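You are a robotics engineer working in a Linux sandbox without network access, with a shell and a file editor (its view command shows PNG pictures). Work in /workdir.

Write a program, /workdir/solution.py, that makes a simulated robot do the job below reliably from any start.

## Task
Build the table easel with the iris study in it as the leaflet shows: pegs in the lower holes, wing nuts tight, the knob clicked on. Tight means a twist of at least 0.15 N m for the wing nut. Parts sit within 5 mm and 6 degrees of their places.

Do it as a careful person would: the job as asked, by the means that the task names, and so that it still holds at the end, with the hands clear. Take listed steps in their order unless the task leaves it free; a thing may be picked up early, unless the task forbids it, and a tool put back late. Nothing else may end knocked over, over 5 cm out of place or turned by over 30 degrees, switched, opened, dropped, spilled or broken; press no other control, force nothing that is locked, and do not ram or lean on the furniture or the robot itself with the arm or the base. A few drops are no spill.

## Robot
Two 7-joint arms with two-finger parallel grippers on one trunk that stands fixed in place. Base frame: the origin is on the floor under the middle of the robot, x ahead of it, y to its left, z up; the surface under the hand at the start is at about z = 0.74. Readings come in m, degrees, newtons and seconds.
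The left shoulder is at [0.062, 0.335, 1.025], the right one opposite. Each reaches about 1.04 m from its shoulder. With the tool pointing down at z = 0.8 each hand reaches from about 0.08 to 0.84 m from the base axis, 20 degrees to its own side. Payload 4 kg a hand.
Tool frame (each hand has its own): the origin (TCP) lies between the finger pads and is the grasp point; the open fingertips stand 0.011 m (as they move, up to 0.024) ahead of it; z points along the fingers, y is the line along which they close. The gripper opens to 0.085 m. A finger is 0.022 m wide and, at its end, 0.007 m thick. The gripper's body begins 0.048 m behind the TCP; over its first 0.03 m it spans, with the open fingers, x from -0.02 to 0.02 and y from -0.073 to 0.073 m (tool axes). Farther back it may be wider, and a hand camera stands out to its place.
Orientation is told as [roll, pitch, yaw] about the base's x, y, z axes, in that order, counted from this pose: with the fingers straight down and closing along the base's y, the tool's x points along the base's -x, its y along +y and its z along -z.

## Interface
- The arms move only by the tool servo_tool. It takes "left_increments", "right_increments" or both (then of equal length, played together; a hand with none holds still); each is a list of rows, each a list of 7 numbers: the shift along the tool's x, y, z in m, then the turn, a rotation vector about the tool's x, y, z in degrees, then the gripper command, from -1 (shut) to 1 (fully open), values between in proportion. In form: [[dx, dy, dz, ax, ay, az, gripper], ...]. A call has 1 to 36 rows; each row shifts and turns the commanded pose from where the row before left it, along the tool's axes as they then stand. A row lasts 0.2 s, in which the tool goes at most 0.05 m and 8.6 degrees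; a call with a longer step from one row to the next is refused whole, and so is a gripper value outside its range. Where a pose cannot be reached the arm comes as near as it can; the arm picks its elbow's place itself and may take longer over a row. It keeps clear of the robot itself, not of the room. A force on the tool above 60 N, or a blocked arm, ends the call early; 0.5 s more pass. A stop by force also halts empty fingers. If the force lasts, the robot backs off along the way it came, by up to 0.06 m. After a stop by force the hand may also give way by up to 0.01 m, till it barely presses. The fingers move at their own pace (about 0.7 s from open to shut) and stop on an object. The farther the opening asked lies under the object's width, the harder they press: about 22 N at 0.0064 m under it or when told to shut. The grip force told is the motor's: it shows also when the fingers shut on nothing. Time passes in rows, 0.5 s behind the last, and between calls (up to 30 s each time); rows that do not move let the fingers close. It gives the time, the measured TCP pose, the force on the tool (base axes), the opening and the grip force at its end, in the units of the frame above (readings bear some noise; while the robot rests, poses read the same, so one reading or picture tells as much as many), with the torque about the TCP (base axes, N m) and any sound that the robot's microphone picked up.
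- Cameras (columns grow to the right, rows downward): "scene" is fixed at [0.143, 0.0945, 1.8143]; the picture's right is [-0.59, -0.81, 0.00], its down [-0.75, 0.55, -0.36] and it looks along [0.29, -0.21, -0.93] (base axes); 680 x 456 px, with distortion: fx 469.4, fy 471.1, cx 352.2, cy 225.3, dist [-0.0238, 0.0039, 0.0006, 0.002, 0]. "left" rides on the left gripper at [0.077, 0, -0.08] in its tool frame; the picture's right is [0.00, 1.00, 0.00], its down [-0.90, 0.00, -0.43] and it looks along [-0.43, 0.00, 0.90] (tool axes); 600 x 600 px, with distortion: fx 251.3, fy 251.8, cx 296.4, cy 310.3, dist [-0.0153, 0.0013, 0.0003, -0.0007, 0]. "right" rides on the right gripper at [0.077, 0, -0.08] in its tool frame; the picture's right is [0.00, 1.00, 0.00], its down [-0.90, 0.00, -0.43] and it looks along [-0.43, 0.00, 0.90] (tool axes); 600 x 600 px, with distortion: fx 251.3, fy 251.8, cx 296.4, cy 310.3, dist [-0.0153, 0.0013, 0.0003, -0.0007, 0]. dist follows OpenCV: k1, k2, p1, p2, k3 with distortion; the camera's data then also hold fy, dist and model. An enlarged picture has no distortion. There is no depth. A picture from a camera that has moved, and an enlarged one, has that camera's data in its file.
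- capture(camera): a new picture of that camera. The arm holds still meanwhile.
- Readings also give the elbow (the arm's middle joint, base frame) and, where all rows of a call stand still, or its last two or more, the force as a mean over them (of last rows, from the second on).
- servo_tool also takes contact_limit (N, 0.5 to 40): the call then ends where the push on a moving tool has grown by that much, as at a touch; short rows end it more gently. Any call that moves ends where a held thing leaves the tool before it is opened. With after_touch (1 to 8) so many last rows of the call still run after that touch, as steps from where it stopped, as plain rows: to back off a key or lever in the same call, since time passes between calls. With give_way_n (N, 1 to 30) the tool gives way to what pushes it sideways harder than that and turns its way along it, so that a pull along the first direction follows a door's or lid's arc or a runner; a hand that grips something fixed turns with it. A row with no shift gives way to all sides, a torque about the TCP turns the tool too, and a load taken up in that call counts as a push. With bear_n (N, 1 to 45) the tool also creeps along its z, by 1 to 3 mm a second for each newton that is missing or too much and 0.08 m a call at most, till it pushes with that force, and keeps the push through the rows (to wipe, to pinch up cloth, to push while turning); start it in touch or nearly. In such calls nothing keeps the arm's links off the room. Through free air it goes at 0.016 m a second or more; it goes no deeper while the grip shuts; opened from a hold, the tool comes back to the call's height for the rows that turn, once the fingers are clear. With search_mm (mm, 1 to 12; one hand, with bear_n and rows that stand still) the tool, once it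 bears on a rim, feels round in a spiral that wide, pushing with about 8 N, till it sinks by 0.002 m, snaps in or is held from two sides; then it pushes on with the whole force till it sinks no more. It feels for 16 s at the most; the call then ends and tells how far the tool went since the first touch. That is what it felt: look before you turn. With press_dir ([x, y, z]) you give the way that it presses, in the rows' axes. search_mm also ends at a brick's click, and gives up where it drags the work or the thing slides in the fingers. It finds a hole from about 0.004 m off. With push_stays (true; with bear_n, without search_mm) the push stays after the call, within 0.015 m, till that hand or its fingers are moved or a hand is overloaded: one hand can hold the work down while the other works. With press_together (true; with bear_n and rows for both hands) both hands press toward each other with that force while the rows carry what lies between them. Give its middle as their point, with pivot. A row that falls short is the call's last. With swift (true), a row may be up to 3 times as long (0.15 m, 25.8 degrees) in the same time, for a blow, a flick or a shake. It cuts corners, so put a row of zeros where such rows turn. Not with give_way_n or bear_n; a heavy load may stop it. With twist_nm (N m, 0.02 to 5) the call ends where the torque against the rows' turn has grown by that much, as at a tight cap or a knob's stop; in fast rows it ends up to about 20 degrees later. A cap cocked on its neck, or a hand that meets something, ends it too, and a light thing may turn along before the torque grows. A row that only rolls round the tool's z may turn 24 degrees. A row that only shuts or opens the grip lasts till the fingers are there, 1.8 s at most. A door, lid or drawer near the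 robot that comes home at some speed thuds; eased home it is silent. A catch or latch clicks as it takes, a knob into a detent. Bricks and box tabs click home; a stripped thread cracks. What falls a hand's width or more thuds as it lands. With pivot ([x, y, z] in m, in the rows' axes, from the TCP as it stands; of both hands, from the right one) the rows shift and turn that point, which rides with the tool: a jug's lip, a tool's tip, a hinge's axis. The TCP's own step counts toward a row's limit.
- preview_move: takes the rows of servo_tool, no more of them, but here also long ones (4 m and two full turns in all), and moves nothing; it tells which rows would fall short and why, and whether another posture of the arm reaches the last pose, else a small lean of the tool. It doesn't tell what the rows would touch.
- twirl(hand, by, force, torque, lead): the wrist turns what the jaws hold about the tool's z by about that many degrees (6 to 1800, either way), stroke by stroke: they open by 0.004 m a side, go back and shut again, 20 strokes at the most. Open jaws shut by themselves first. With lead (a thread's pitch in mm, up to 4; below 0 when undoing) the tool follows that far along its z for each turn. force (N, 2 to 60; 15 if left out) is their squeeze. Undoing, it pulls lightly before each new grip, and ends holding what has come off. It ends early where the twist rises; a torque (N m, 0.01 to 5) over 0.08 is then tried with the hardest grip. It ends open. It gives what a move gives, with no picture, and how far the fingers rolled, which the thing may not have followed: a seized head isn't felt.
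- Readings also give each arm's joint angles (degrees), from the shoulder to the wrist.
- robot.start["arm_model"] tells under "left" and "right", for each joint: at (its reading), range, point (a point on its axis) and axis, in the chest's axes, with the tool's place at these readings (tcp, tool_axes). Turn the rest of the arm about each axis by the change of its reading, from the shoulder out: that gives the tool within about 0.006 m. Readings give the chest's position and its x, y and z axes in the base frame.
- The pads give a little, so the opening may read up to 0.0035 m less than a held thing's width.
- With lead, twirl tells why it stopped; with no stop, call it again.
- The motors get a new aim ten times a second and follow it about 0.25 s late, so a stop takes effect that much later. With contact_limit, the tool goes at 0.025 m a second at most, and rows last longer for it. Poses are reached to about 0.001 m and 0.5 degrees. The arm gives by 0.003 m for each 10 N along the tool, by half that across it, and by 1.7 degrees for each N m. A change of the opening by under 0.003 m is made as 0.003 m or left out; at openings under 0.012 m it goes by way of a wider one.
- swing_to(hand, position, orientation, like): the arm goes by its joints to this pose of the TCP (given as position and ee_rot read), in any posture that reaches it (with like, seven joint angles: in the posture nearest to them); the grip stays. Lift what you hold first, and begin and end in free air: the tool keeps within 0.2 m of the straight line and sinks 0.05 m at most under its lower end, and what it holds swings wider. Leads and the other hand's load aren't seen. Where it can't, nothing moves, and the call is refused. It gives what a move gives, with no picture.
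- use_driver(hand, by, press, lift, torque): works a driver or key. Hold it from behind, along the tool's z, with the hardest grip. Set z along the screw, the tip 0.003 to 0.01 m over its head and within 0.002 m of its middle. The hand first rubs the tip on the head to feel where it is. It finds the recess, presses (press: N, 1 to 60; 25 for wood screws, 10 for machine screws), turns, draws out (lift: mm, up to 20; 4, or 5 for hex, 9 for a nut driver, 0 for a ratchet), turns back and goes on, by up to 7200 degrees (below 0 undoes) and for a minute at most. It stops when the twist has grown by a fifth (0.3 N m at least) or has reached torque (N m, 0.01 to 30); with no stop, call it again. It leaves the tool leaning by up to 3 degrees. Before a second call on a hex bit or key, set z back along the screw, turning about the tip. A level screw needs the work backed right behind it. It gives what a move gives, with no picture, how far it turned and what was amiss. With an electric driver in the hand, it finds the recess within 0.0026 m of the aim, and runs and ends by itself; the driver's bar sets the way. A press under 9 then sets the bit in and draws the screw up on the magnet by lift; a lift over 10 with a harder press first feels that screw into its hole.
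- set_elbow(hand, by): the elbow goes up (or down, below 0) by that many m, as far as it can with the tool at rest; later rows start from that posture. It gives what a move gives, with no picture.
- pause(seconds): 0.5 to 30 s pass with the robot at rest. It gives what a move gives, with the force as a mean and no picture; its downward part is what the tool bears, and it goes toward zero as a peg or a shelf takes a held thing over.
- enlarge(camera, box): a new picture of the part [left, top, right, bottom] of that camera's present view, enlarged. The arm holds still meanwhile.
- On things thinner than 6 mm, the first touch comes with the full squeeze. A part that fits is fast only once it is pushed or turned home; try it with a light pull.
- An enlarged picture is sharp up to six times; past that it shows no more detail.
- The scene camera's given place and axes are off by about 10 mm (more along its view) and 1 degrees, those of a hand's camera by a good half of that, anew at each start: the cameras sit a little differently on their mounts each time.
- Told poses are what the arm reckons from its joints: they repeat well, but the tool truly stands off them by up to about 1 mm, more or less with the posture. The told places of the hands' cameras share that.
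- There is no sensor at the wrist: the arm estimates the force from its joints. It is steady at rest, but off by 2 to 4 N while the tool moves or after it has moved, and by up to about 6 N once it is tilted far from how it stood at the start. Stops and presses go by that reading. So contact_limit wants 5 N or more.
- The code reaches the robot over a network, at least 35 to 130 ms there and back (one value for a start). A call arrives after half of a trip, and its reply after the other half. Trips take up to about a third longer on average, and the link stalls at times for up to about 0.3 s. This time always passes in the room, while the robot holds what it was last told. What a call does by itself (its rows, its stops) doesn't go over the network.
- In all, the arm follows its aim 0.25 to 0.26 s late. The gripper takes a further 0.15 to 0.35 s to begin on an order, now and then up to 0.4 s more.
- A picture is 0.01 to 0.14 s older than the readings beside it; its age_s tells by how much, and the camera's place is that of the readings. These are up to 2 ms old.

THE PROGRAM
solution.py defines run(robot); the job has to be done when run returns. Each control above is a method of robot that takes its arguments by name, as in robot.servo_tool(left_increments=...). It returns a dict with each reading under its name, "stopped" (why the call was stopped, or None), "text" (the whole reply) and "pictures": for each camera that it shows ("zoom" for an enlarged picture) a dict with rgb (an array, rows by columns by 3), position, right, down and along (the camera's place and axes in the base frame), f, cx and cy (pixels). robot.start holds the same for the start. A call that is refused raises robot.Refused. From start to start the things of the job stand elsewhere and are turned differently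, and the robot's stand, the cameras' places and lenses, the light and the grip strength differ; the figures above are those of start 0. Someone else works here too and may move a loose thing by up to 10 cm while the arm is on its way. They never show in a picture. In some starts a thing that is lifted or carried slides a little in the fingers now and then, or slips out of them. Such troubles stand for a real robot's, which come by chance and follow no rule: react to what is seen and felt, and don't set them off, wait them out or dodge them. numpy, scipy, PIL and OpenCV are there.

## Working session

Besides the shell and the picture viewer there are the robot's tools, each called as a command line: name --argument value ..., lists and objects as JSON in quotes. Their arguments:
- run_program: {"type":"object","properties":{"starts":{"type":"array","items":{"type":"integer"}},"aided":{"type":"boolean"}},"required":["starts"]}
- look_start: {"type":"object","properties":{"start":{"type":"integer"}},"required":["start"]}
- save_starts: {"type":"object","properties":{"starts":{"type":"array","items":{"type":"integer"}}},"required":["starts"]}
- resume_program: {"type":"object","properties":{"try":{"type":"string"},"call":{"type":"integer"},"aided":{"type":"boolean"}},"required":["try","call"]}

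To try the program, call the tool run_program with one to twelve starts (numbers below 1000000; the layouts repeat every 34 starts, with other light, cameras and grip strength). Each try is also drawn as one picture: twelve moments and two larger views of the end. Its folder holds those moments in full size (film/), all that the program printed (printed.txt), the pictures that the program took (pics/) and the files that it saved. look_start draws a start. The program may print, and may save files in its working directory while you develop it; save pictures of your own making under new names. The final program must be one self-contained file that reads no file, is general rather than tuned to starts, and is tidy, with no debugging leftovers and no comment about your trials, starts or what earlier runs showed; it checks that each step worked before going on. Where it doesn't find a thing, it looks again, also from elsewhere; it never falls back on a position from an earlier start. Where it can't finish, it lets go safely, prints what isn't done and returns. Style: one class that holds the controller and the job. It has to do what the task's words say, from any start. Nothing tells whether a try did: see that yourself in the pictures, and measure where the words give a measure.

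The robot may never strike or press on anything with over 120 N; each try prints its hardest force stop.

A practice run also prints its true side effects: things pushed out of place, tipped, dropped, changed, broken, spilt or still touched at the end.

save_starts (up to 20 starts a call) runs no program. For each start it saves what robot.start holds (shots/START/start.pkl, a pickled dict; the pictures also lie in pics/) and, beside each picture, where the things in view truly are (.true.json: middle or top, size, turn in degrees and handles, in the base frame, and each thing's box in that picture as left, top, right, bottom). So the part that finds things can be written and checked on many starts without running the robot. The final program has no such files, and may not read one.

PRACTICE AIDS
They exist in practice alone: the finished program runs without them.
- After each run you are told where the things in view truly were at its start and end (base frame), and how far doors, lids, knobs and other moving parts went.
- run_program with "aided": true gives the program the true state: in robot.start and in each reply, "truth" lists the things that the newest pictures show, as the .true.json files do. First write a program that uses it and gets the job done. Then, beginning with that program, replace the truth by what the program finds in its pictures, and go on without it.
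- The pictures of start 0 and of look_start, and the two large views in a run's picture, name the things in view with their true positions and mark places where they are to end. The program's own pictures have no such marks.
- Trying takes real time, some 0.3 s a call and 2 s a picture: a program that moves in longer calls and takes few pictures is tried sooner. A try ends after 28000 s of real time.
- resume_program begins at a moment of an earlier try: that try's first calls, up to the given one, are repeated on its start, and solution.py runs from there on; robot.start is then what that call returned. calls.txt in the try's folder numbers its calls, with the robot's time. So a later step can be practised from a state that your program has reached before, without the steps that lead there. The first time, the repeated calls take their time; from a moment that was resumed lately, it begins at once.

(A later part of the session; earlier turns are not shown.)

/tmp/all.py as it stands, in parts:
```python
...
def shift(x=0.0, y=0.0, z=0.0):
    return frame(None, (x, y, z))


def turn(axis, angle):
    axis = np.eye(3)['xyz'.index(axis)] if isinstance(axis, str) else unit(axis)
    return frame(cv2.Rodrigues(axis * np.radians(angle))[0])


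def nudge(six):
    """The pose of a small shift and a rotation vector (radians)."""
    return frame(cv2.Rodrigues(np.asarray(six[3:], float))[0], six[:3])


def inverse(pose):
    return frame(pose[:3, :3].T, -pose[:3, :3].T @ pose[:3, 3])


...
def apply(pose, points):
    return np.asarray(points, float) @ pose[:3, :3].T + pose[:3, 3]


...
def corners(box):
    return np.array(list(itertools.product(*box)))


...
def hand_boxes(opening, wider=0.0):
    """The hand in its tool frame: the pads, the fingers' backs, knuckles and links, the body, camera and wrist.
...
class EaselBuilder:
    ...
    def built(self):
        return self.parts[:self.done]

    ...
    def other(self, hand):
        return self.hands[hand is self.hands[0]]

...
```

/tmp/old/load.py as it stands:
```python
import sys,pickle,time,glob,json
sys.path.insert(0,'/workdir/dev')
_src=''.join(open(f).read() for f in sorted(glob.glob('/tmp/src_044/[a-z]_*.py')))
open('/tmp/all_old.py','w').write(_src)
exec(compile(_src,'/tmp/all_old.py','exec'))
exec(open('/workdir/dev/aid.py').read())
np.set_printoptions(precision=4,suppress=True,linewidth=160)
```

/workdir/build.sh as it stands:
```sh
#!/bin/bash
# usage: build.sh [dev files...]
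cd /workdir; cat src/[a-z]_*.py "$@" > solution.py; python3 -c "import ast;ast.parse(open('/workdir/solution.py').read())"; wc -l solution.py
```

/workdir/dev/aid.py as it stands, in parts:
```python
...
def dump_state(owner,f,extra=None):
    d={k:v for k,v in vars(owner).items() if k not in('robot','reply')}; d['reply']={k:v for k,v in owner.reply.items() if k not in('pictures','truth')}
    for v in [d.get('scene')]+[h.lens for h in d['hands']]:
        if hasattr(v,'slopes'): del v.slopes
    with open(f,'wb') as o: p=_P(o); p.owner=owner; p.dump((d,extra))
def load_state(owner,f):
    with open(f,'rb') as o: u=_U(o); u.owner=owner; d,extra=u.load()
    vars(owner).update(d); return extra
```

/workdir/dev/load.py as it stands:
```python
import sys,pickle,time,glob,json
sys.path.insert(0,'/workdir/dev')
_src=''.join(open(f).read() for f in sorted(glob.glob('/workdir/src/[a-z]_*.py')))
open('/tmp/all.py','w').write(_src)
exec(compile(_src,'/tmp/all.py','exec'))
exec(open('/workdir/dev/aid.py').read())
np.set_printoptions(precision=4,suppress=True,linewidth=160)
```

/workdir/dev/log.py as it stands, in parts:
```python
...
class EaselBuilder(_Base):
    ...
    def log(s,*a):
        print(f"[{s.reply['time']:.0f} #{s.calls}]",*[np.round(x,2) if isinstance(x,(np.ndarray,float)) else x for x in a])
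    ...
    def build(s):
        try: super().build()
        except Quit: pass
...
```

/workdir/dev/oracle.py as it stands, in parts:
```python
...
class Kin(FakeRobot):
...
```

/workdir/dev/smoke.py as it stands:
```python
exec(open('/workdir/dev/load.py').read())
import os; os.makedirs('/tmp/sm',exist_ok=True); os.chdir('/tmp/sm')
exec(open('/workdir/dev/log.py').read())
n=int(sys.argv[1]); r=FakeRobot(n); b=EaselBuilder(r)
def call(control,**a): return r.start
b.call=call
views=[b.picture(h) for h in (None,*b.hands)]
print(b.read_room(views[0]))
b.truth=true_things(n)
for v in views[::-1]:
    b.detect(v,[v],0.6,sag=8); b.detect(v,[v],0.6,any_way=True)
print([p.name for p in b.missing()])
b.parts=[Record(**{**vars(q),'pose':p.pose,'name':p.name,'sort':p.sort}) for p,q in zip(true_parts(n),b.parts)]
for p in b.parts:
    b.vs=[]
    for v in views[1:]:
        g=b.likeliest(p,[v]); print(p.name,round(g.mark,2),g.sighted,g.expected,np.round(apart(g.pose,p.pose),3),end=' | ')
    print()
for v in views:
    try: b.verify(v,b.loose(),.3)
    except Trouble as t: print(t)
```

```bash
cd /workdir && cat > dev/synth.py <<'EOF'
"""runs the mast step on rendered boxes, to test the two-view code"""
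src=open('/workdir/dev/oracle.py').read().split("if __name__")[0]; exec(src)
import os; os.makedirs('/tmp/sy',exist_ok=True); os.chdir('/tmp/sy')
_E=EaselBuilder
n=int(sys.argv[1]); rng=np.random.default_rng(int(sys.argv[2]) if len(sys.argv)>2 else 0)
f=f'/tmp/sy/pre{n}.pkl'
class Stop(BaseException): pass
class Pre(Oracle):
    verbose=False
    def advance(s):
        if s.done==12 and all(p.fast for p in s.built()):
            dump_state(s,f,{k:v for k,v in vars(s.robot).items() if k in('r','T','t')}); raise Stop
        super().advance()
if not os.path.exists(f):
    s=Pre(Kin(n)); s.n=n; s.t0=time.time(); s.log=[]
    try: s.build()
    except Stop: pass
exec(open('/workdir/dev/log.py').read())
def render(eye,fo,c,things,size=600):
    u,v=np.meshgrid(np.arange(size),np.arange(size)); d=np.stack([(u-c[0])/fo,(v-c[1])/fo,np.ones(u.shape)],-1)@eye[:3,:3].T
    img=np.full((size,size,3),110.); z=np.full((size,size),9.)
    for boxes,pose,col in things:
        o=apply(inverse(pose),eye[:3,3])
        for b in boxes:
            q=apply(inverse(eye)@pose,corners(b))
            if q[:,2].max()<.01: continue
            uv=c+fo*q[:,:2]/np.maximum(q[:,2:],.005); lo=np.clip(uv.min(0),0,size).astype(int); hi=np.clip(uv.max(0)+2,0,size).astype(int)
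            sl=slice(lo[1],hi[1]),slice(lo[0],hi[0]); dl=d[sl]@pose[:3,:3]+1e-12
            a,e=(b[:,0]-o)/dl,(b[:,1]-o)/dl; en=np.minimum(a,e); t=en.max(-1); hit=(t<np.maximum(a,e).min(-1))&(t>0)&(t<z[sl])
            sh=np.array([.6,.8,1.])[np.abs(pose[:3,:3]).argmax(0)][en.argmax(-1)]
            img[sl][hit]=sh[hit][:,None]*col; z[sl][hit]=t[hit]
    return np.clip(cv2.GaussianBlur(img,(0,0),.8)+rng.normal(0,2,img.shape),0,255).astype(np.uint8)
class Cam(Kin):
    def enlarge(s,camera,box):
        b=s.b; h=b.hands[camera=='right']; L=h.lens; told=s.T[camera]@s.cam[camera]; k=600/(box[2]-box[0]); fo=L.f*k; c=(L.centre-box[:2])*k
        things=[(p.sort.form.solids,T,np.array([120,70,50.] if p.sort.tone=='dark' else [230,180,110.])*(1-.04*(i%4))) for i,(p,T) in enumerate(s.true)]
        things+=[(b.m.part.sort.form.solids,s.T[b.m.hand.name]@s.hold,np.array([235,190,120.]))]
        things+=[(hand_boxes(s.r[g+'_opening'])[[0,1,2,3,8,9]],s.T[g],np.array([30,30,30.])) for g in s.T]
        rgb=render(told@s.err[camera],fo,c,things)
        return {'text':'','stopped':None,'pictures':{'zoom':dict(rgb=rgb,f=fo,cx=c[0],cy=c[1],position=told[:3,3],right=told[:3,0],down=told[:3,1],along=told[:3,2])}}
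    def capture(s,camera): r=s.enlarge(camera,[0,0,600,600]); r['pictures'][camera]=r['pictures']['zoom']; return r
class B(EaselBuilder):
    def look_over(s,h,p): return True
    def glance(s): pass
    def set_jaws(s,h,o):
        if s.other(h).load is None: s.robot.wh=h.name; s.robot.width=s.m.width if o==0 else 0
        if o==0: s.robot.hold=turn('y',rng.uniform(-3,3))@shift(*rng.normal(0,.003,3)*(1,0,1))@inverse(s.m.tool)
        super().set_jaws(h,o)
    def pick(s,m): s.m=m; super().pick(m)
    def measure(s,m,*a):
        r=super().measure(m,*a); T=s.robot.T[m.hand.name]@s.robot.hold; rail=s.robot.true[9][1]
        print('      error at end',((inverse(s.parts[9].pose)@m.part.pose)[:3,3]-(inverse(rail)@T)[:3,3]).round(5)*1e3,'cpu',round(time.process_time(),1)); return r
r=Cam(n); b=B(r); vars(r).update(load_state(b,f)); b.robot=r; r.b=b; del b.log
r.cam={h.name:h.camera.copy() for h in b.hands}; r.err={h:nudge(rng.normal(0,1,6)*([.001]*3+[.003]*3)) for h in r.T}
r.true=[(p,p.pose@nudge(rng.normal(0,1,6)*([.0004]*2+[0]+[.002]*3))) for p in b.built()]
b.bugs=5
while b.done==12: b.advance()
EOF
export OMP_NUM_THREADS=1; timeout 500 python3 dev/synth.py 12 2>&1 | cut -c1-220 | tail -50
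```

```text
[719 #0] PLAN 12 mast left seat 1.84 w 10 (0.507,0.199,0.767) tilt 45 dir -135 camup 0.7 | (0.570,-0.071,0.975) tilt 45 dir -15 camup -0.7 cpu 0.32
[725 #1]     swing 3 right [ -30.   64.  -20.  105.  -60.   64. -110.] -> [-59.   3. -20.  91.   1.  86. 129.] off [0. 0. 0. 0. 0. 0. 0.] 
[730 #2]     swing 3 left [-63.   5. -52.  90.   4.  86. 126.] -> [ -2.  52.  -0.  69. -29.  94. 145.] off [0. 0. 0. 0. 0. 0. 0.] 
[742 #9]   hold True 152 0.91 slid [ 1.09  0.04 -1.03] [0.01 0.87 0.  ] true 
[742 #9]   easel 232 0.91 [-0.4   0.41  0.4  -3.32]
[749 #12]   WATCH (0.425,-0.311,0.967) tilt 85 dir 60 camup 0.0
[749 #14]   REHOLD True 228 0.93 [ 2.21 -0.03  3.29] [0.03 0.84 0.02]
[749 #14]   meas measure off [ -1.43  -0.22 215.42] [ 0.04  0.77 -0.45] part [228.     0.92] mates [379.     0.94] F [0. 0. 0.]
      error at end [-0.28  0.08 -0.21] cpu 37.6
[750 #17]   meas measure off [ -0.12  -0.04 200.12] [ 0.02 -0.1  -0.08] part [256.     0.94] mates [386.     0.94] F [0. 0. 0.]
      error at end [-0.38 -0.02 -0.14] cpu 39.7
[751 #18]   sink [  0.82   0.32 201.96] end [  0.84   0.3  204.96]
[753 #21]   meas measure off [  0.34   0.01 185.82] [ 0.12 -0.22 -0.13] part [251.     0.98] mates [382.     0.97] F [0. 0. 0.]
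      error at end [-0.08 -0.05 -0.28] cpu 41.8
[757 #24]   meas measure off [-0.4  -0.71 93.1 ] [-0.4   0.35 -0.14] part [257.     0.94] mates [422.     0.97] F [0. 0. 0.]
      error at end [ 0.37 -0.28 -0.32] cpu 44.0
[759 #25]   sink [-0.14 -0.45 92.98] end [-0.11 -0.35 96.01]
[760 #28]   meas measure off [-1.46 -0.73 77.14] [-0.4   0.63 -0.13] part [248.     0.88] mates [424.     0.98] F [0. 0. 0.]
      error at end [-0.21 -0.37 -0.27] cpu 46.0
[763 #31]   meas measure off [ 0.07 -0.02 28.21] [ 0.02 -0.06 -0.11] part [182.    0.9] mates [446.     0.98] F [0. 0. 0.]
      error at end [ 0.34 -0.29 -0.15] cpu 47.8
[764 #32]   sink [ 0.  0. 28.] end [ 0.03  0.01 30.98]
[766 #35]   meas measure off [ 0.01 -0.08 -0.89] [-0.02 -0.03 -0.09] part [132.     0.91] mates [357.     0.97] F [0. 0. 0.]
      error at end [ 0.86 -0.3  -0.14] cpu 49.8
[769 #39]   seated False mast [186.     0.08] [0. 0. 0.] [0. 0. 0.] true 
Traceback (most recent call last):
  File "/workdir/dev/synth.py", line 57, in <module>
    while b.done==12: b.advance()
                      ~~~~~~~~~^^
  File "<string>", line 56, in advance
  File "/tmp/all.py", line 2809, in advance
    self.seat(move)
    ~~~~~~~~~^^^^^^
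  File "/tmp/all.py", line 2605, in seat
    raise Trouble(f'the {part.name} is not seen in its seat')
Trouble: the mast is not seen in its seat
```

```bash
cd /workdir; sleep 240; while pgrep -f oracle.py >/dev/null; do sleep 5; done; cat /tmp/o1.txt /tmp/o2.txt | grep -v "^The easel is built" | uniq | sed 's/ site.*cpu=\([0-9]*\).*rail:[^ ]*/ /; s/ P[0-9.]*//g; s/study.*//' | cut -c1-200 | tail -n +1
```

```text
== 0  nut>:r1.0 nut:r0.8* nut>:l1.4 nut:r0.7* mast:l3.4 W0.84/0.37/0.7s 
== 2  nut:r0.8* nut>:r5.0 nut>:l2.9 nut:r1.1* mast:l1.9 W0.99/0.37/0.7s 
== 4  nut>:l2.3 nut:r0.7* nut>:r3.9 nut>:l2.3 nut:r1.1* mast:l2.5 W0.94/0.37/0.6s 
== 6  nut>:r4.1 nut>:r2.5 nut:l0.8* nut>:r7.6 nut>:l3.8 nut:r1.8* mast:l2.6 W0.91/0.37/0.6s 
== 8  nut>:r3.7 nut:l0.7* nut>:r4.4 nut>:r2.5 nut:l0.7* mast:l2.0 W0.93/0.29/0.7s 
== 10  nut>:l4.7 nut:l1.6* nut>:l5.1 nut>:l1.6 nut:r0.8* mast:l2.4 W0.93/0.22/0.6s 
== 12  nut>:l2.5 nut:r0.7* nut>:r4.4 nut:r1.3* mast:l1.8 W0.99/0.37/0.7s 
== 14  nut>:r3.8 nut>:l1.5 nut:l0.8* nut>:r4.8 nut>:l2.2 nut:r0.9* mast>:l2.5 mast:l2.4 W0.93/0.22/1.1s 
== 16  nut:r0.7* nut>:r4.2 nut:r1.1* mast:l2.5 W0.90/0.37/0.6s 
== 18  nut:l0.9* nut>:l2.3 nut:r0.6* mast:l2.4 W0.99/0.22/0.6s 
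== 20  nut>:r2.1 nut:l1.0* nut>:r1.8 nut:r1.0* mast:l2.5 W0.98/0.22/0.7s 
== 22  nut>:r4.7 nut>:r3.4 nut:l0.9* nut>:l6.2 nut:r0.9* mast>:l2.4 mast:l2.0 W0.99/0.37/0.6s 
== 24  nut:r0.7* nut:r1.7* mast:l1.9 W1.00/0.37/0.7s 
== 26  nut>:r1.6 nut:r1.2* nut>:r6.3 nut>:r2.0 nut:r0.8* mast:l2.4 W0.88/0.29/0.6s 
== 28  nut:r0.7* nut>:r7.2 nut>:l1.4 nut:r1.0* mast:l2.6 W0.94/0.37/0.6s 
== 30  nut>:r1.2 nut:l0.8* nut>:l1.6 nut:l0.9* mast:l2.2 W0.96/0.22/0.7s 
== 32  nut>:r1.8 nut:r1.0* nut>:r3.4 nut:r1.6* mast>:r4.2 mast:r3.7 W0.92/0.37/0.6s 
== 1  nut>:l2.8 nut:l0.8* nut>:l3.4 nut:r0.9* mast:l2.6 W0.98/0.37/0.7s 
== 3  nut>:r3.7 nut:r1.0* nut>:r7.0 nut>:r1.6 nut:r1.0* mast:l3.1 W0.90/0.37/0.6s 
== 5  nut:r0.7* nut>:r3.3 nut:r1.0* mast:l3.1 W0.92/0.37/0.7s 
== 7  nut>:l3.7 nut:r0.9* nut>:r3.9 nut:l0.9* mast:l2.6 W0.98/0.37/0.7s 
== 9  nut:l1.3* nut>:r2.1 nut:r0.7* mast:l2.3 W0.80/0.29/0.7s 
== 11  nut:l1.0* nut>:r7.2 nut>:r1.7 nut:r0.6* mast:l4.0 W0.88/0.22/0.7s 
== 13  nut>:r2.6 nut:l1.7* nut>:l4.2 nut>:r2.7 nut:r1.5* mast>:l2.6 mast:r2.8 W0.93/0.22/0.7s 
== 15  nut:l1.4* nut>:l3.9 nut>:r2.9 nut:r1.2* mast:l2.4 W0.99/0.22/1.1s 
== 17  nut>:l2.1 nut:r0.9* nut>:l2.1 nut:r0.9* mast>:l1.7 mast:l2.2 W0.80/0.37/1.0s 
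== 19  nut>:r2.6 nut:r0.7* nut>:r4.1 nut>:l3.4 nut:r1.8* mast:l2.6 W0.99/0.22/0.7s 
      !! short right (0.420,-0.087,0.783) tilt 58 dir 90 camup 0.8 [-10.  48. -10. 123. -79.  52. 168.] ['build', 'advance', 'lay', 'run_through']
      !! short right (0.420,-0.087,0.763) tilt 58 dir 90 camup 0.8 [ -3.  56.   0. 122. -85.  58. 177.] ['advance', 'lay', 'push', 'go']
      !! short right (0.420,-0.087,0.833) tilt 58 dir 90 camup 0.8 [-18.  62. -20. 121. -80.  41. 178.] ['advance', 'lay', 'let_go', 'run_through']
== 21  nut:l0.7* nut>:r2.5 nut:r0.8* mast:l2.5 W0.93/0.22/0.6s 
== 23  nut>:l1.5 nut:r0.7* nut>:r2.8 nut:r1.4* mast:l2.0 W0.98/0.22/0.6s 
== 25  nut:r0.8* nut>:r3.7 nut>:r2.3 nut:r0.9* mast:l2.3 W0.93/0.22/0.6s 
== 27  nut:r0.6* nut>:r3.9 nut>:r2.5 nut:r0.7* mast:l2.7 W0.99/0.37/0.6s 
== 29  nut>:r1.5 nut:l0.7* nut>:l2.0 nut:r0.6* mast:l2.4 W0.99/0.22/0.7s 
== 31  nut:r0.6* nut>:l3.7 nut>:r2.3 nut:r1.0* mast>:r4.1 mast:r2.6 W0.80/0.29/0.6s 
== 33  nut>:r4.6 nut>:r3.0 nut:l1.4* nut>:l3.6 nut:r0.9* mast:l3.3 W0.92/0.37/0.7s 
```

```bash
cd /workdir; export OMP_NUM_THREADS=1; python3 dev/smoke.py 3 2>&1 | tail -4 | cut -c1-200; ./build.sh dev/aid.py dev/log.py; cp -r src /tmp/src046
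```

```text
[0 #0]   LOSE peg verify
[0 #0]   LOSE rail verify
[0 #0]   LOSE study verify
the sole is not where it was
3124 solution.py
```

run_program --starts '[20,21,22,23,24,25,26,27,28,29]' --aided true

```text
start 20: the program ran to its end; ended at 1381 s after 746 calls; force stops 0; side effects: none; picture: runs/046_start20/film.png
truly, at the start (base frame, m): weighted easel sole middle [0.589, 0.077, 0.754], turned 87.0 degrees; easel foot middle [0.491, 0.17, 0.766], turned -35.0 degrees; easel upright middle [0.457, 0.243, 0.749], turned -44.0 degrees; ledge peg middle [0.495, -0.013, 0.747], turned -76.0 degrees; easel foot middle [0.742, -0.014, 0.766], turned 136.0 degrees; easel upright middle [0.78, -0.057, 0.749], turned -49.0 degrees; ledge peg middle [0.508, -0.078, 0.747], turned -58.0 degrees; picture ledge middle [0.854, -0.164, 0.748], turned -86.0 degrees; top rail middle [0.671, -0.204, 0.746], turned -23.0 degrees; easel mast middle [0.429, 0.269, 0.752], turned -138.0 degrees; iris study middle [0.685, 0.214, 0.819], turned -55.0 degrees; picture clamp middle [0.25, 0.149, 0.749], turned 180.0 degrees; brush trough middle [0.391, 0.303, 0.748], turned 42.0 degrees; wing nut middle [0.738, 0.126, 0.746], turned 35.0 degrees; wing nut middle [0.444, -0.047, 0.746], turned -123.0 degrees; mast knob middle [0.414, 0.082, 0.748], turned 166.0 degrees
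truly, at the end (base frame, m): weighted easel sole middle [0.544, 0.13, 0.754], turned 124.0 degrees; easel foot middle [0.5, 0.185, 0.766], turned -56.0 degrees; easel upright middle [0.504, 0.188, 0.852], turned -58.0 degrees; easel foot middle [0.579, 0.07, 0.766], turned -56.0 degrees; easel upright middle [0.583, 0.073, 0.852], turned -58.0 degrees; ledge peg middle [0.495, 0.182, 0.81], turned -57.0 degrees; picture ledge middle [0.535, 0.124, 0.824], turned -56.0 degrees; top rail middle [0.544, 0.131, 0.936], turned -55.0 degrees; easel mast middle [0.544, 0.131, 0.877], turned -56.0 degrees; iris study middle [0.529, 0.117, 0.895], turned -55.0 degrees; picture clamp middle [0.536, 0.124, 0.973], turned -56.0 degrees; brush trough middle [0.489, 0.094, 0.768], turned -56.0 degrees; wing nut middle [0.583, 0.073, 0.951], turned 77.0 degrees; wing nut middle [0.504, 0.188, 0.951], turned 170.0 degrees; mast knob middle [0.545, 0.132, 1.004], turned -126.0 degrees
nap'] []
[1321 #724]     OFF ['advance', 'advance', 'click_on', 'run_through'] 10.67 0.49 F [ 0.2  0.5 17.2] [27.3 30.2  8.9 67.9 -4.3 81.9 40.8] time: 1321.0
[1324 #727]   easel 619 0.88 [-0.39  0.23 -0.55 -0.79]
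[1324 #727]   above knob [64.    0.86] 259.14 [  0.15   0.1    0.88 -28.66] true [-1.18  0.74 -2.73]
[1324 #727] PUSHER 8 ('left', 0.036, 4.2, '(0.547,0.048,0.831) tilt 75 dir 34 camup -0.0') cpu 0.33
[1334 #728]     TRUE ledge peg [ 69.4 -11.   69.4  -1.5  86. ]
[1334 #728]     TRUE ledge peg [-69.9 -12.5  69.4   2.5  86. ]
[1334 #728]     TRUE picture ledge [  0.3 -10.9  84.4   0.5   1. ]
[1334 #729]   easel 1030 0.71 [ 0.91 -0.39  0.53  2.34]
[1342 #733]   easel 1028 0.71 [-0.29 -0.56  0.22  3.4 ]
[1342 #733]   pushed; easel moved [ 0.68 -0.41  0.75] 0.33
[1342 #733]     TRUE ledge peg [ 68.7 -10.6  68.6  -1.8  87. ]
[1342 #733]     TRUE ledge peg [-70.6 -11.3  68.7   2.2  86. ]
[1342 #733]     TRUE picture ledge [ -0.4 -10.1  83.7   0.2   1. ]
[1342 #733] PUSHER 8 None cpu 0.32
[1342 #733] PUSHER 6 ('right', 0.085, 5.2, '(0.471,0.175,0.853) tilt 75 dir 80 camup 0.0') cpu 0.37
[1346 #734]     TRUE ledge peg [ 68.7 -10.6  68.6  -1.8  87. ]
[1346 #734]     TRUE ledge peg [-70.6 -11.3  68.7   2.2  86. ]
[1346 #734]     TRUE picture ledge [ -0.4 -10.1  83.7   0.2   1. ]
[1352 #735]     swing 3 left [ 63.  43.  -8.  88.  74.  93. 136.] -> [ 63.  16. 100.  93. -15.  90. 112.] off [ 1. -3. -2. -0.  3. -1. -3.] 
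[1356 #736]     swing 2 right [-30.   3. -16.  91.   1.  86. 129.] -> [-12.  16. -24. 105.  32.  22.  98.] off [ 0.  0.  1. -0. -1.  0.  1.] 
[1360 #737]     swing 2 right [-12.  16. -23. 105.  31.  22.  99.] -> [  6.  29. -31. 119.  63. -42.  66.] off [ 0. -0. -0.  0. -0.  0.  0.] 
[1362 #739]   easel 462 0.7 [ 1.53  0.51 -0.83 -5.43]
[1367 #741]     TRUE ledge peg [-72.3 -10.8  70.5  -1.5  90. ]
[1369 #743]   easel 475 0.83 [ 0.04  0.42 -0.52 -1.35]
[1369 #743]   pushed; easel moved [ 1.51  1.46 -1.35] 0.39
[1369 #743]     TRUE ledge peg [ 67.2 -11.1  70.   -1.4  87. ]
[1369 #743]     TRUE ledge peg [-72.3 -11.3  71.   -1.4  89. ]
[1369 #743]     TRUE picture ledge [ -1.9 -11.1  85.   -0.4   0. ]
[1377 #745]     swing 2 right [  6.  29. -32. 119.  63. -41.  66.] -> [-14.  16. -26. 105.  32.  22.  98.] off [-0.  0. -0.  0.  0. -0. -0.] 
[1381 #746]     swing 2 right [-15.  16. -27. 105.  32.  22.  98.] -> [-34.   3. -20.  91.   1.  86. 129.] off [ 1. -0.  1.  0.  0. -0.  0.] 
The easel is built.
[1381 #746] END cpu 192.07 wall 1759.74 MB 401

start 21: the program ran to its end; ended at 1449 s after 816 calls; force stops 0; side effects: none; picture: runs/046_start21/film.png
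truly, at the start (base frame, m): weighted easel sole middle [0.665, -0.061, 0.754], turned -48.0 degrees; easel foot middle [0.54, 0.035, 0.766], turned -45.0 degrees; easel upright middle [0.506, 0.073, 0.749], turned -46.0 degrees; ledge peg middle [0.451, -0.12, 0.747], turned -77.0 degrees; easel foot middle [0.75, -0.228, 0.766], turned -50.0 degrees; easel upright middle [0.808, -0.234, 0.749], turned -45.0 degrees; ledge peg middle [0.545, -0.194, 0.747], turned -12.0 degrees; picture ledge middle [0.88, -0.343, 0.748], turned -46.0 degrees; top rail middle [0.699, -0.341, 0.746], turned -46.0 degrees; easel mast middle [0.475, 0.107, 0.752], turned -139.0 degrees; iris study middle [0.729, 0.011, 0.819], turned -33.0 degrees; picture clamp middle [0.656, -0.196, 0.749], turned 48.0 degrees; brush trough middle [0.437, 0.136, 0.748], turned 45.0 degrees; wing nut middle [0.531, -0.05, 0.746], turned 3.0 degrees; wing nut middle [0.628, -0.364, 0.746], turned 95.0 degrees; mast knob middle [0.34, -0.012, 0.748], turned 95.0 degrees
truly, at the end (base frame, m): weighted easel sole middle [0.572, -0.043, 0.754], turned -63.0 degrees; easel foot middle [0.536, 0.017, 0.766], turned -63.0 degrees; easel upright middle [0.541, 0.019, 0.852], turned -64.0 degrees; ledge peg middle [0.594, -0.11, 0.809], turned -66.0 degrees; easel foot middle [0.6, -0.108, 0.766], turned -64.0 degrees; easel upright middle [0.604, -0.106, 0.852], turned -65.0 degrees; ledge peg middle [0.531, 0.014, 0.81], turned -63.0 degrees; picture ledge middle [0.563, -0.048, 0.824], turned -63.0 degrees; top rail middle [0.573, -0.044, 0.936], turned -62.0 degrees; easel mast middle [0.573, -0.044, 0.877], turned -62.0 degrees; iris study middle [0.554, -0.054, 0.896], turned -63.0 degrees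; picture clamp middle [0.563, -0.049, 0.972], turned -62.0 degrees; brush trough middle [0.513, -0.073, 0.768], turned 117.0 degrees; wing nut middle [0.541, 0.019, 0.951], turned -4.0 degrees; wing nut middle [0.604, -0.106, 0.951], turned 61.0 degrees; mast knob middle [0.573, -0.044, 1.004], turned 98.0 degrees
'advance', 'advance', 'click_on', 'run_through'] 7.4 0.5 F [ 1.3 -1.6 14.5] [  25.8   40.4   -8.    50.1    5.1   89.  -106.7] time: 1405.4
[1407 #798]     OFF ['advance', 'advance', 'click_on', 'run_through'] 3.99 0.48 F [ 0.6 -0.5 -1.9] [  26.7   41.3   -7.3   44.2    5.2   94.9 -107.1] time: 1406.8
[1408 #800]   easel 572 0.78 [-0.34 -0.32  0.49 -0.45]
[1408 #800]   above knob [60.    0.87] 258.11 [  0.53  -0.46  -0.57 -12.65] true [-0.02 -1.2  -2.26]
[1408 #800] PUSHER 8 ('right', 0.036, 4.6, '(0.565,-0.130,0.832) tilt 75 dir 72 camup 0.0') cpu 0.3
[1416 #801]     TRUE ledge peg [ 70.6 -13.3  68.9  -3.9  86. ]
[1416 #801]     TRUE ledge peg [-69.8 -13.8  68.8   3.1  86. ]
[1416 #801]     TRUE picture ledge [  1.3 -12.9  83.8   0.1   1. ]
[1416 #802]   easel 621 0.71 [ 0.7   0.   -0.46  1.45]
[1421 #804]     TRUE ledge peg [ 69.9 -11.2  70.4  -2.   89. ]
[1423 #805]     TRUE ledge peg [ 69.5 -12.1  69.4  -3.   89. ]
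[1423 #806]   easel 624 0.81 [-0.62 -4.25 -0.4   5.69]
[1423 #806]   pushed; easel moved [ 0.13  1.49 -0.86] 0.41
[1423 #806]     TRUE ledge peg [ 70.  -13.4  69.8  -3.3  89. ]
[1423 #806]     TRUE ledge peg [-69.1 -14.7  69.6   2.7  86. ]
[1423 #806]     TRUE picture ledge [  1.1 -13.9  84.7  -0.3   1. ]
[1423 #806] PUSHER 8 None cpu 0.29
[1423 #806] PUSHER 6 ('right', 0.085, 4.5, '(0.508,0.013,0.852) tilt 75 dir 72 camup 0.0') cpu 0.38
[1427 #807]     TRUE ledge peg [ 70.  -13.4  69.8  -3.3  89. ]
[1427 #807]     TRUE ledge peg [-69.1 -14.7  69.6   2.7  86. ]
[1427 #807]     TRUE picture ledge [  1.1 -13.9  84.7  -0.3   1. ]
[1427 #808]   easel 470 0.73 [ 1.19 -0.94  0.49 -2.88]
[1432 #810]     TRUE ledge peg [-71.1 -11.3  70.1  -1.2  89. ]
[1434 #812]   easel 485 0.78 [-0.4   0.08  0.03 52.11]
[1434 #812]   pushed; easel moved [ 0.73 -0.02  0.52] 0.48
[1434 #812]     TRUE ledge peg [ 69.3 -12.3  69.3  -2.8  89. ]
[1434 #812]     TRUE ledge peg [-69.8 -12.5  70.1   0.2  89. ]
[1434 #812]     TRUE picture ledge [ -0.  -11.9  84.2   0.2   1. ]
[1442 #814]     swing 2 right [ -11.   49.  -22.  133. -114.   60.  -83.] -> [-58.  31. -51. 111. -51.  74.  16.] off [ 2. -1.  2. -0. -1.  1.  1.] 
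[1446 #815]     swing 1 right [-56.  30. -48. 111. -51.  75.  16.] -> [-81.  22. -64. 101. -19.  81.  66.] off [ 1. -1.  2.  0. -1.  0.  1.] 
[1449 #816]     swing 1 right [-80.  21. -62. 101. -20.  82.  67.] -> [-105.   13.  -80.   90.   13.   88.  115.] off [ 1. -1.  2. -0. -1.  0.  1.] 
The easel is built.
[1449 #816] END cpu 218.65 wall 1886.11 MB 379

start 22: the program ran to its end; ended at 769 s after 382 calls; force stops 0; side effects: none; picture: runs/046_start22/film.png
truly, at the start (base frame, m): weighted easel sole middle [0.643, -0.099, 0.754], turned -45.0 degrees; easel foot middle [0.808, -0.094, 0.766], turned -1.0 degrees; easel upright middle [0.541, 0.091, 0.749], turned -45.0 degrees; ledge peg middle [0.572, -0.229, 0.747], turned -28.0 degrees; easel foot middle [0.946, -0.248, 0.766], turned -133.0 degrees; easel upright middle [0.821, -0.214, 0.749], turned -47.0 degrees; ledge peg middle [0.711, -0.272, 0.747], turned -41.0 degrees; picture ledge middle [0.809, -0.415, 0.748], turned -158.0 degrees; top rail middle [0.634, -0.177, 0.746], turned 140.0 degrees; easel mast middle [0.536, 0.161, 0.752], turned -133.0 degrees; iris study middle [0.653, 0.082, 0.819], turned -32.0 degrees; picture clamp middle [0.398, -0.009, 0.749], turned 126.0 degrees; brush trough middle [0.417, 0.115, 0.748], turned 41.0 degrees; wing nut middle [0.466, -0.034, 0.746], turned -72.0 degrees; wing nut middle [0.686, -0.025, 0.746], turned -25.0 degrees; mast knob middle [0.335, -0.082, 0.748], turned -158.0 degrees
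truly, at the end (base frame, m): weighted easel sole middle [0.585, -0.102, 0.754], turned -30.0 degrees; easel foot middle [0.522, -0.071, 0.766], turned -30.0 degrees; easel upright middle [0.525, -0.067, 0.852], turned -31.0 degrees; ledge peg middle [0.641, -0.146, 0.809], turned -27.0 degrees; easel foot middle [0.644, -0.141, 0.766], turned -30.0 degrees; easel upright middle [0.646, -0.137, 0.852], turned -30.0 degrees; ledge peg middle [0.519, -0.076, 0.809], turned -27.0 degrees; picture ledge middle [0.809, -0.415, 0.748], turned -158.0 degrees; top rail middle [0.701, 0.219, 0.746], turned -120.0 degrees; easel mast middle [0.536, 0.161, 0.752], turned -133.0 degrees; iris study middle [0.653, 0.082, 0.819], turned -32.0 degrees; picture clamp middle [0.398, -0.009, 0.749], turned 126.0 degrees; brush trough middle [0.378, 0.055, 0.757], turned 46.0 degrees; wing nut middle [0.466, -0.034, 0.746], turned -72.0 degrees; wing nut middle [0.686, -0.025, 0.746], turned -25.0 degrees; mast knob middle [0.335, -0.082, 0.748], turned -158.0 degrees
', 'run_through'] 3.03 0.58 F [-0.8 -1.2  0.8] [-31.6   2.6 -16.6  91.8   0.2  85.7 129.6] time: 681.4
[681 #347]   detect scene 0.72 [] cpu 1.06
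[688 #350]     swing 2 right [-36.  54. -44.  57.  24.  64.  64.] -> [-21.  49. -12.  61.  -5.  63.  33.] off [ 0. -0. -0.  0.  0. -0. -0.] 
[690 #351]     swing 2 right [-21.  49. -12.  61.  -4.  63.  33.] -> [ -6.  44.  20.  65. -33.  62.   2.] off [-1. -0. -1. -0.  1. -0. -0.] 
[690 #352]   detect right 0.72 [] cpu 0.47
[690 #352]   detect right 0.66 [] cpu 0.35
[698 #353]     swing 3 right [ -7.  44.  19.  65. -32.  62.   2.] -> [-105.   13.  -80.   90.   13.   88.  115.] off [ 0. -0.  1. -0. -1.  0.  1.] 
[698 #354]   detect scene 0.66 [] cpu 0.41
[698 #355]   detect scene 0.66 [('study', [0.653, 0.083, 0.82])] cpu 1.43
[698 #356]   detect scene 0.66 [] cpu 0.11
[698 #357]   detect scene 0.66 [] cpu 0.17
[698 #358]   detect scene 0.66 [] cpu 0.5
[698 #359]   detect scene 0.66 [('rail', [0.701, 0.221, 0.746])] cpu 1.0
[698 #359]   LOSE trough disbelieve
With 7 parts in place: there is no way to bring the trough to its seat.
[698 #360]   detect scene 0.72 [('trough', [0.378, 0.057, 0.757])] cpu 1.06
[698 #360]   LOSE trough disbelieve
With 7 parts in place: there is no way to bring the trough to its seat.
[698 #361]   detect scene 0.72 [('trough', [0.378, 0.057, 0.757])] cpu 0.97
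[698 #361]   LOSE trough disbelieve
With 7 parts in place: there is no way to bring the trough to its seat.
[698 #362]   detect scene 0.72 [] cpu 1.02
[726 #366]   detect left 0.72 [] cpu 1.47
[726 #366]   detect left 0.72 [] cpu 1.08
[732 #368]   detect scene 0.66 [('trough', [0.39, 0.069, 0.757])] cpu 1.74
[732 #368]   LOSE trough disbelieve
With 7 parts in place: there is no way to bring the trough to its seat.
[732 #369]   detect scene 0.72 [] cpu 1.0
[745 #373]   detect left 0.72 [] cpu 1.33
[745 #373]   detect left 0.72 [] cpu 1.17
[750 #375]   detect scene 0.66 [('trough', [0.366, 0.045, 0.757])] cpu 1.64
[750 #375]   LOSE trough disbelieve
With 7 parts in place: there is no way to bring the trough to its seat.
[750 #376]   detect scene 0.72 [] cpu 1.03
[764 #380]   detect left 0.72 [] cpu 1.33
[764 #380]   detect left 0.72 [] cpu 1.11
[769 #382]   detect scene 0.66 [('trough', [0.378, 0.057, 0.757])] cpu 1.43
[769 #382]   LOSE trough disbelieve
With 7 parts in place: there is no way to bring the trough to its seat.
Not done: trough, ledge, rail, nut, nut, mast, study, clamp, knob.
[769 #382] END cpu 263.12 wall 1136.67 MB 308

start 23: the program ran to its end; ended at 1309 s after 729 calls; force stops 0; side effects: none; picture: runs/046_start23/film.png
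truly, at the start (base frame, m): weighted easel sole middle [0.671, -0.032, 0.754], turned -54.0 degrees; easel foot middle [0.532, 0.054, 0.766], turned 129.0 degrees; easel upright middle [0.53, 0.148, 0.749], turned -50.0 degrees; ledge peg middle [0.443, -0.078, 0.747], turned -20.0 degrees; easel foot middle [0.824, 0.009, 0.766], turned 70.0 degrees; easel upright middle [0.741, -0.176, 0.749], turned -56.0 degrees; ledge peg middle [0.609, -0.082, 0.747], turned -41.0 degrees; picture ledge middle [0.904, -0.197, 0.748], turned 19.0 degrees; top rail middle [0.644, -0.312, 0.746], turned 120.0 degrees; easel mast middle [0.399, 0.093, 0.752], turned -132.0 degrees; iris study middle [0.691, 0.112, 0.819], turned -24.0 degrees; picture clamp middle [0.535, -0.107, 0.749], turned 168.0 degrees; brush trough middle [0.422, 0.188, 0.748], turned 48.0 degrees; wing nut middle [0.438, 0.048, 0.746], turned 12.0 degrees; wing nut middle [0.77, -0.27, 0.746], turned -66.0 degrees; mast knob middle [0.369, -0.028, 0.748], turned 140.0 degrees
truly, at the end (base frame, m): weighted easel sole middle [0.59, -0.097, 0.754], turned -47.0 degrees; easel foot middle [0.539, -0.049, 0.766], turned -47.0 degrees; easel upright middle [0.542, -0.046, 0.852], turned -49.0 degrees; ledge peg middle [0.629, -0.155, 0.81], turned -48.0 degrees; easel foot middle [0.634, -0.152, 0.766], turned -48.0 degrees; easel upright middle [0.637, -0.148, 0.852], turned -50.0 degrees; ledge peg middle [0.534, -0.053, 0.81], turned -49.0 degrees; picture ledge middle [0.582, -0.105, 0.824], turned -47.0 degrees; top rail middle [0.591, -0.097, 0.936], turned 133.0 degrees; easel mast middle [0.59, -0.097, 0.877], turned -47.0 degrees; iris study middle [0.577, -0.112, 0.895], turned -47.0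 degrees; picture clamp middle [0.583, -0.104, 0.972], turned -47.0 degrees; brush trough middle [0.541, -0.141, 0.768], turned -47.0 degrees; wing nut middle [0.637, -0.148, 0.951], turned -6.0 degrees; wing nut middle [0.542, -0.046, 0.951], turned 6.0 degrees; mast knob middle [0.591, -0.096, 1.004], turned 134.0 degrees
 1251.1
[1252 #709]     OFF ['advance', 'advance', 'click_on', 'run_through'] 10.19 0.7 F [-0.9 -0.4 15.3] [ 13.5  40.9 -24.5  51.9  15.9  89.2 102.3] time: 1252.3
[1254 #710]     call servo_tool ['advance', 'click_on', 'run_through'] F [-0.7 -1.  15.3] None ['heard: snap'] []
[1254 #710]     OFF ['advance', 'advance', 'click_on', 'run_through'] 10.88 0.7 F [-0.7 -1.  15.3] [ 13.4  40.9 -24.6  52.1  15.9  89.  102.2] time: 1253.5
[1256 #713]   easel 582 0.86 [ 0.19 -0.16  0.12  0.18]
[1256 #713]   above knob [63.    0.84] 258.46 [ -0.78  -0.35  -0.09 -32.95] true [-1.43 -0.45 -2.28]
[1256 #713] PUSHER 8 ('right', 0.036, 3.8, '(0.606,-0.179,0.832) tilt 75 dir 43 camup 0.0') cpu 0.32
[1265 #714]     TRUE ledge peg [ 69.1 -11.3  69.2   1.8  86. ]
[1265 #714]     TRUE ledge peg [-70.2 -13.5  69.1  -2.2  86. ]
[1265 #714]     TRUE picture ledge [ -0.2 -12.1  84.1   0.8   0. ]
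[1265 #714]     swing 2 right [ 14.  41. -24.  46.  16.  95. 103.] -> [-17.  27. -31.  84. -41.  73. -16.] off [ 1. -0.  2.  0. -1.  0.  1.] 
[1272 #715]     swing 2 right [-16.  27. -28.  85. -42.  73. -15.] -> [ -49.   14.  -37.  123.  -97.   50. -136.] off [ 3. -1.  4.  0. -0.  1. -0.] 
[1274 #717]   easel 996 0.61 [ 0.29  0.25 -0.28  2.3 ]
[1274 #717]   easel 997 0.59 [ 0.03  0.02 -0.02  0.03]
[1274 #717]   easel 996 0.59 [ 0.    0.01 -0.01 -0.01]
[1283 #719]     TRUE ledge peg [ 69.4 -11.   70.5  -0.4  89. ]
[1285 #721]   easel 994 0.66 [ 0.07  0.11 -0.15  2.43]
[1285 #721]   pushed; easel moved [ 0.44  0.82 -0.46] 0.27
[1285 #721]     TRUE ledge peg [ 68.6 -12.1  70.7  -0.5  89. ]
[1285 #721]     TRUE ledge peg [-70.7 -13.6  69.5  -2.5  86. ]
[1285 #721]     TRUE picture ledge [ -0.7 -12.6  84.6   0.5   0. ]
[1285 #721] PUSHER 8 ('right', 0.036, 3.7, '(0.504,-0.075,0.831) tilt 75 dir 59 camup 0.0') cpu 0.35
[1289 #722]     TRUE ledge peg [ 68.6 -12.1  70.7  -0.5  89. ]
[1289 #722]     TRUE ledge peg [-70.7 -13.6  69.5  -2.5  86. ]
[1289 #722]     TRUE picture ledge [ -0.7 -12.6  84.6   0.5   0. ]
[1289 #723]   easel 736 0.71 [ 1.03  0.63 -0.71 -5.47]
[1295 #725]     TRUE ledge peg [-71.8 -10.4  71.3  -2.2  90. ]
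[1297 #727]   easel 758 0.75 [ -0.44   0.57   0.11 -12.16]
[1297 #727]   pushed; easel moved [ 0.46  2.94 -0.6 ] 1.01
[1297 #727]     TRUE ledge peg [ 67.5 -12.   71.3  -0.5  89. ]
[1297 #727]     TRUE ledge peg [-71.9 -13.1  71.2  -1.5  89. ]
[1297 #727]     TRUE picture ledge [ -1.1 -12.9  85.2   0.5   0. ]
The easel is built.
[1309 #729] END cpu 175.83 wall 1771.14 MB 367

start 24: the program ran to its end; ended at 1795 s after 897 calls; force stops 0; side effects: none; picture: runs/046_start24/film.png
truly, at the start (base frame, m): weighted easel sole middle [0.656, -0.065, 0.754], turned -48.0 degrees; easel foot middle [0.562, 0.055, 0.766], turned -42.0 degrees; easel upright middle [0.543, 0.101, 0.749], turned -45.0 degrees; ledge peg middle [0.54, -0.162, 0.747], turned -28.0 degrees; easel foot middle [0.778, -0.163, 0.766], turned -33.0 degrees; easel upright middle [0.889, -0.155, 0.749], turned -50.0 degrees; ledge peg middle [0.575, -0.224, 0.747], turned -53.0 degrees; picture ledge middle [0.965, -0.27, 0.748], turned -130.0 degrees; top rail middle [0.713, -0.344, 0.746], turned -57.0 degrees; easel mast middle [0.474, 0.099, 0.752], turned -133.0 degrees; iris study middle [0.758, 0.065, 0.819], turned -40.0 degrees; picture clamp middle [0.465, -0.052, 0.749], turned 115.0 degrees; brush trough middle [0.437, 0.129, 0.748], turned 47.0 degrees; wing nut middle [0.693, -0.016, 0.746], turned -53.0 degrees; wing nut middle [0.607, -0.121, 0.746], turned 157.0 degrees; mast knob middle [0.315, 0.048, 0.748], turned -49.0 degrees
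truly, at the end (base frame, m): weighted easel sole middle [0.613, -0.098, 0.754], turned -32.0 degrees; easel foot middle [0.551, -0.065, 0.766], turned -32.0 degrees; easel upright middle [0.554, -0.061, 0.852], turned 146.0 degrees; easel foot middle [0.67, -0.139, 0.766], turned -33.0 degrees; easel upright middle [0.673, -0.135, 0.852], turned -34.0 degrees; picture ledge middle [0.608, -0.107, 0.824], turned -32.0 degrees; top rail middle [0.614, -0.097, 0.936], turned -31.0 degrees; easel mast middle [0.613, -0.098, 0.876], turned -31.0 degrees; iris study middle [0.777, 0.077, 0.746], turned -22.0 degrees; picture clamp middle [0.465, -0.052, 0.749], turned 115.0 degrees; brush trough middle [0.578, -0.153, 0.768], turned -32.0 degrees; wing nut middle [0.673, -0.135, 0.951], turned -52.0 degrees; wing nut middle [0.554, -0.061, 0.951], turned 16.0 degrees; mast knob middle [0.315, 0.048, 0.748], turned -49.0 degrees
.3 -2.1 90. ]
[1702 #855]   easel 1097 0.88 [ 0.15  0.18 -0.13 -0.32]
[1702 #855]   pushed; easel moved [ 0.11 -0.14 -0.3 ] 0.02
[1702 #855]     TRUE ledge peg [-70.  -10.6  69.5  -2.1  88. ]
[1702 #855]     TRUE ledge peg [69.6 -9.6 69.4 -2.1 90. ]
[1702 #855]     TRUE picture ledge [  0.5 -10.3  84.4  -0.1   0. ]
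[1702 #855] PUSHER 8 ('right', 0.036, 2.7, '(0.524,-0.097,0.831) tilt 75 dir 73 camup -0.0') cpu 0.37
[1706 #856]     TRUE ledge peg [-70.  -10.6  69.5  -2.1  88. ]
[1706 #856]     TRUE ledge peg [69.6 -9.6 69.4 -2.1 90. ]
[1706 #856]     TRUE picture ledge [  0.5 -10.3  84.4  -0.1   0. ]
[1706 #857]   easel 718 0.91 [ 0.14  0.56 -0.05  1.54]
[1712 #859]     TRUE ledge peg [-70.7 -10.2  70.5  -1.2  88. ]
[1714 #860]     TRUE ledge peg [-70.2 -11.   69.5  -1.2  88. ]
[1714 #861]   easel 730 0.91 [ 0.26  0.2  -0.11  0.18]
[1714 #861]   pushed; easel moved [ 0.41  0.62 -0.15] 0.1
[1714 #861]     TRUE ledge peg [-70.4 -11.2  69.6  -1.2  88. ]
[1714 #861]     TRUE ledge peg [ 69.2 -10.5  69.5  -2.2  89. ]
[1714 #861]     TRUE picture ledge [  0.1 -11.   84.6  -0.2   0. ]
[1714 #862]   detect right 0.72 [('clamp', [0.464, -0.053, 0.749])] cpu 1.74
[1726 #865]   detect scene 0.72 [] cpu 1.99
[1735 #866]     swing 3 left [-33.   3. -19.  91.   1.  86. 129.] -> [ 54.  34.  20.  77. -12.  71.  27.] off [-2. -0. -3. -0.  2. -0. -1.] 
[1738 #869]   detect left 0.72 [('knob', [0.314, 0.048, 0.748])] cpu 1.82
[1738 #869]   detect left 0.66 [] cpu 1.05
[1746 #870]     swing 3 left [57. 25.  2. 97. 21. 49. 82.] -> [-34.   3. -20.  91.   1.  86. 129.] off [ 6. -0.  6.  0. -0.  0.  0.] 
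[1746 #871]   detect scene 0.66 [] cpu 2.5
[1746 #872]   detect scene 0.66 [] cpu 1.32
[1746 #873]   detect scene 0.66 [] cpu 1.64
[1746 #874]   detect scene 0.66 [] cpu 1.56
[1746 #875]   detect scene 0.66 [] cpu 0.4
[1746 #876]   detect scene 0.66 [] cpu 1.38
[1746 #877]   detect scene 0.66 [] cpu 0.32
[1746 #878]   detect scene 0.66 [] cpu 1.19
[1760 #880]   detect left 0.66 [] cpu 0.8
[1764 #882]   detect left 0.66 [] cpu 0.36
[1768 #884]   detect left 0.66 [] cpu 0.63
[1771 #886]   detect left 0.66 [] cpu 1.99
[1782 #890]   detect right 0.66 [] cpu 0.98
[1785 #892]   detect right 0.66 [] cpu 0.21
[1787 #894]   detect right 0.66 [] cpu 0.21
[1790 #896]   detect right 0.66 [] cpu 0.24
[1790 #896]   LOSE clamp advance
[1790 #896]   LOSE knob advance
With 13 parts in place: the study is not to be found.
Not done: study, clamp, knob.
[1795 #897] END cpu 337.81 wall 2153.88 MB 401

start 25: the program ran to its end; ended at 1276 s after 726 calls; force stops 0; side effects: none; picture: runs/046_start25/film.png
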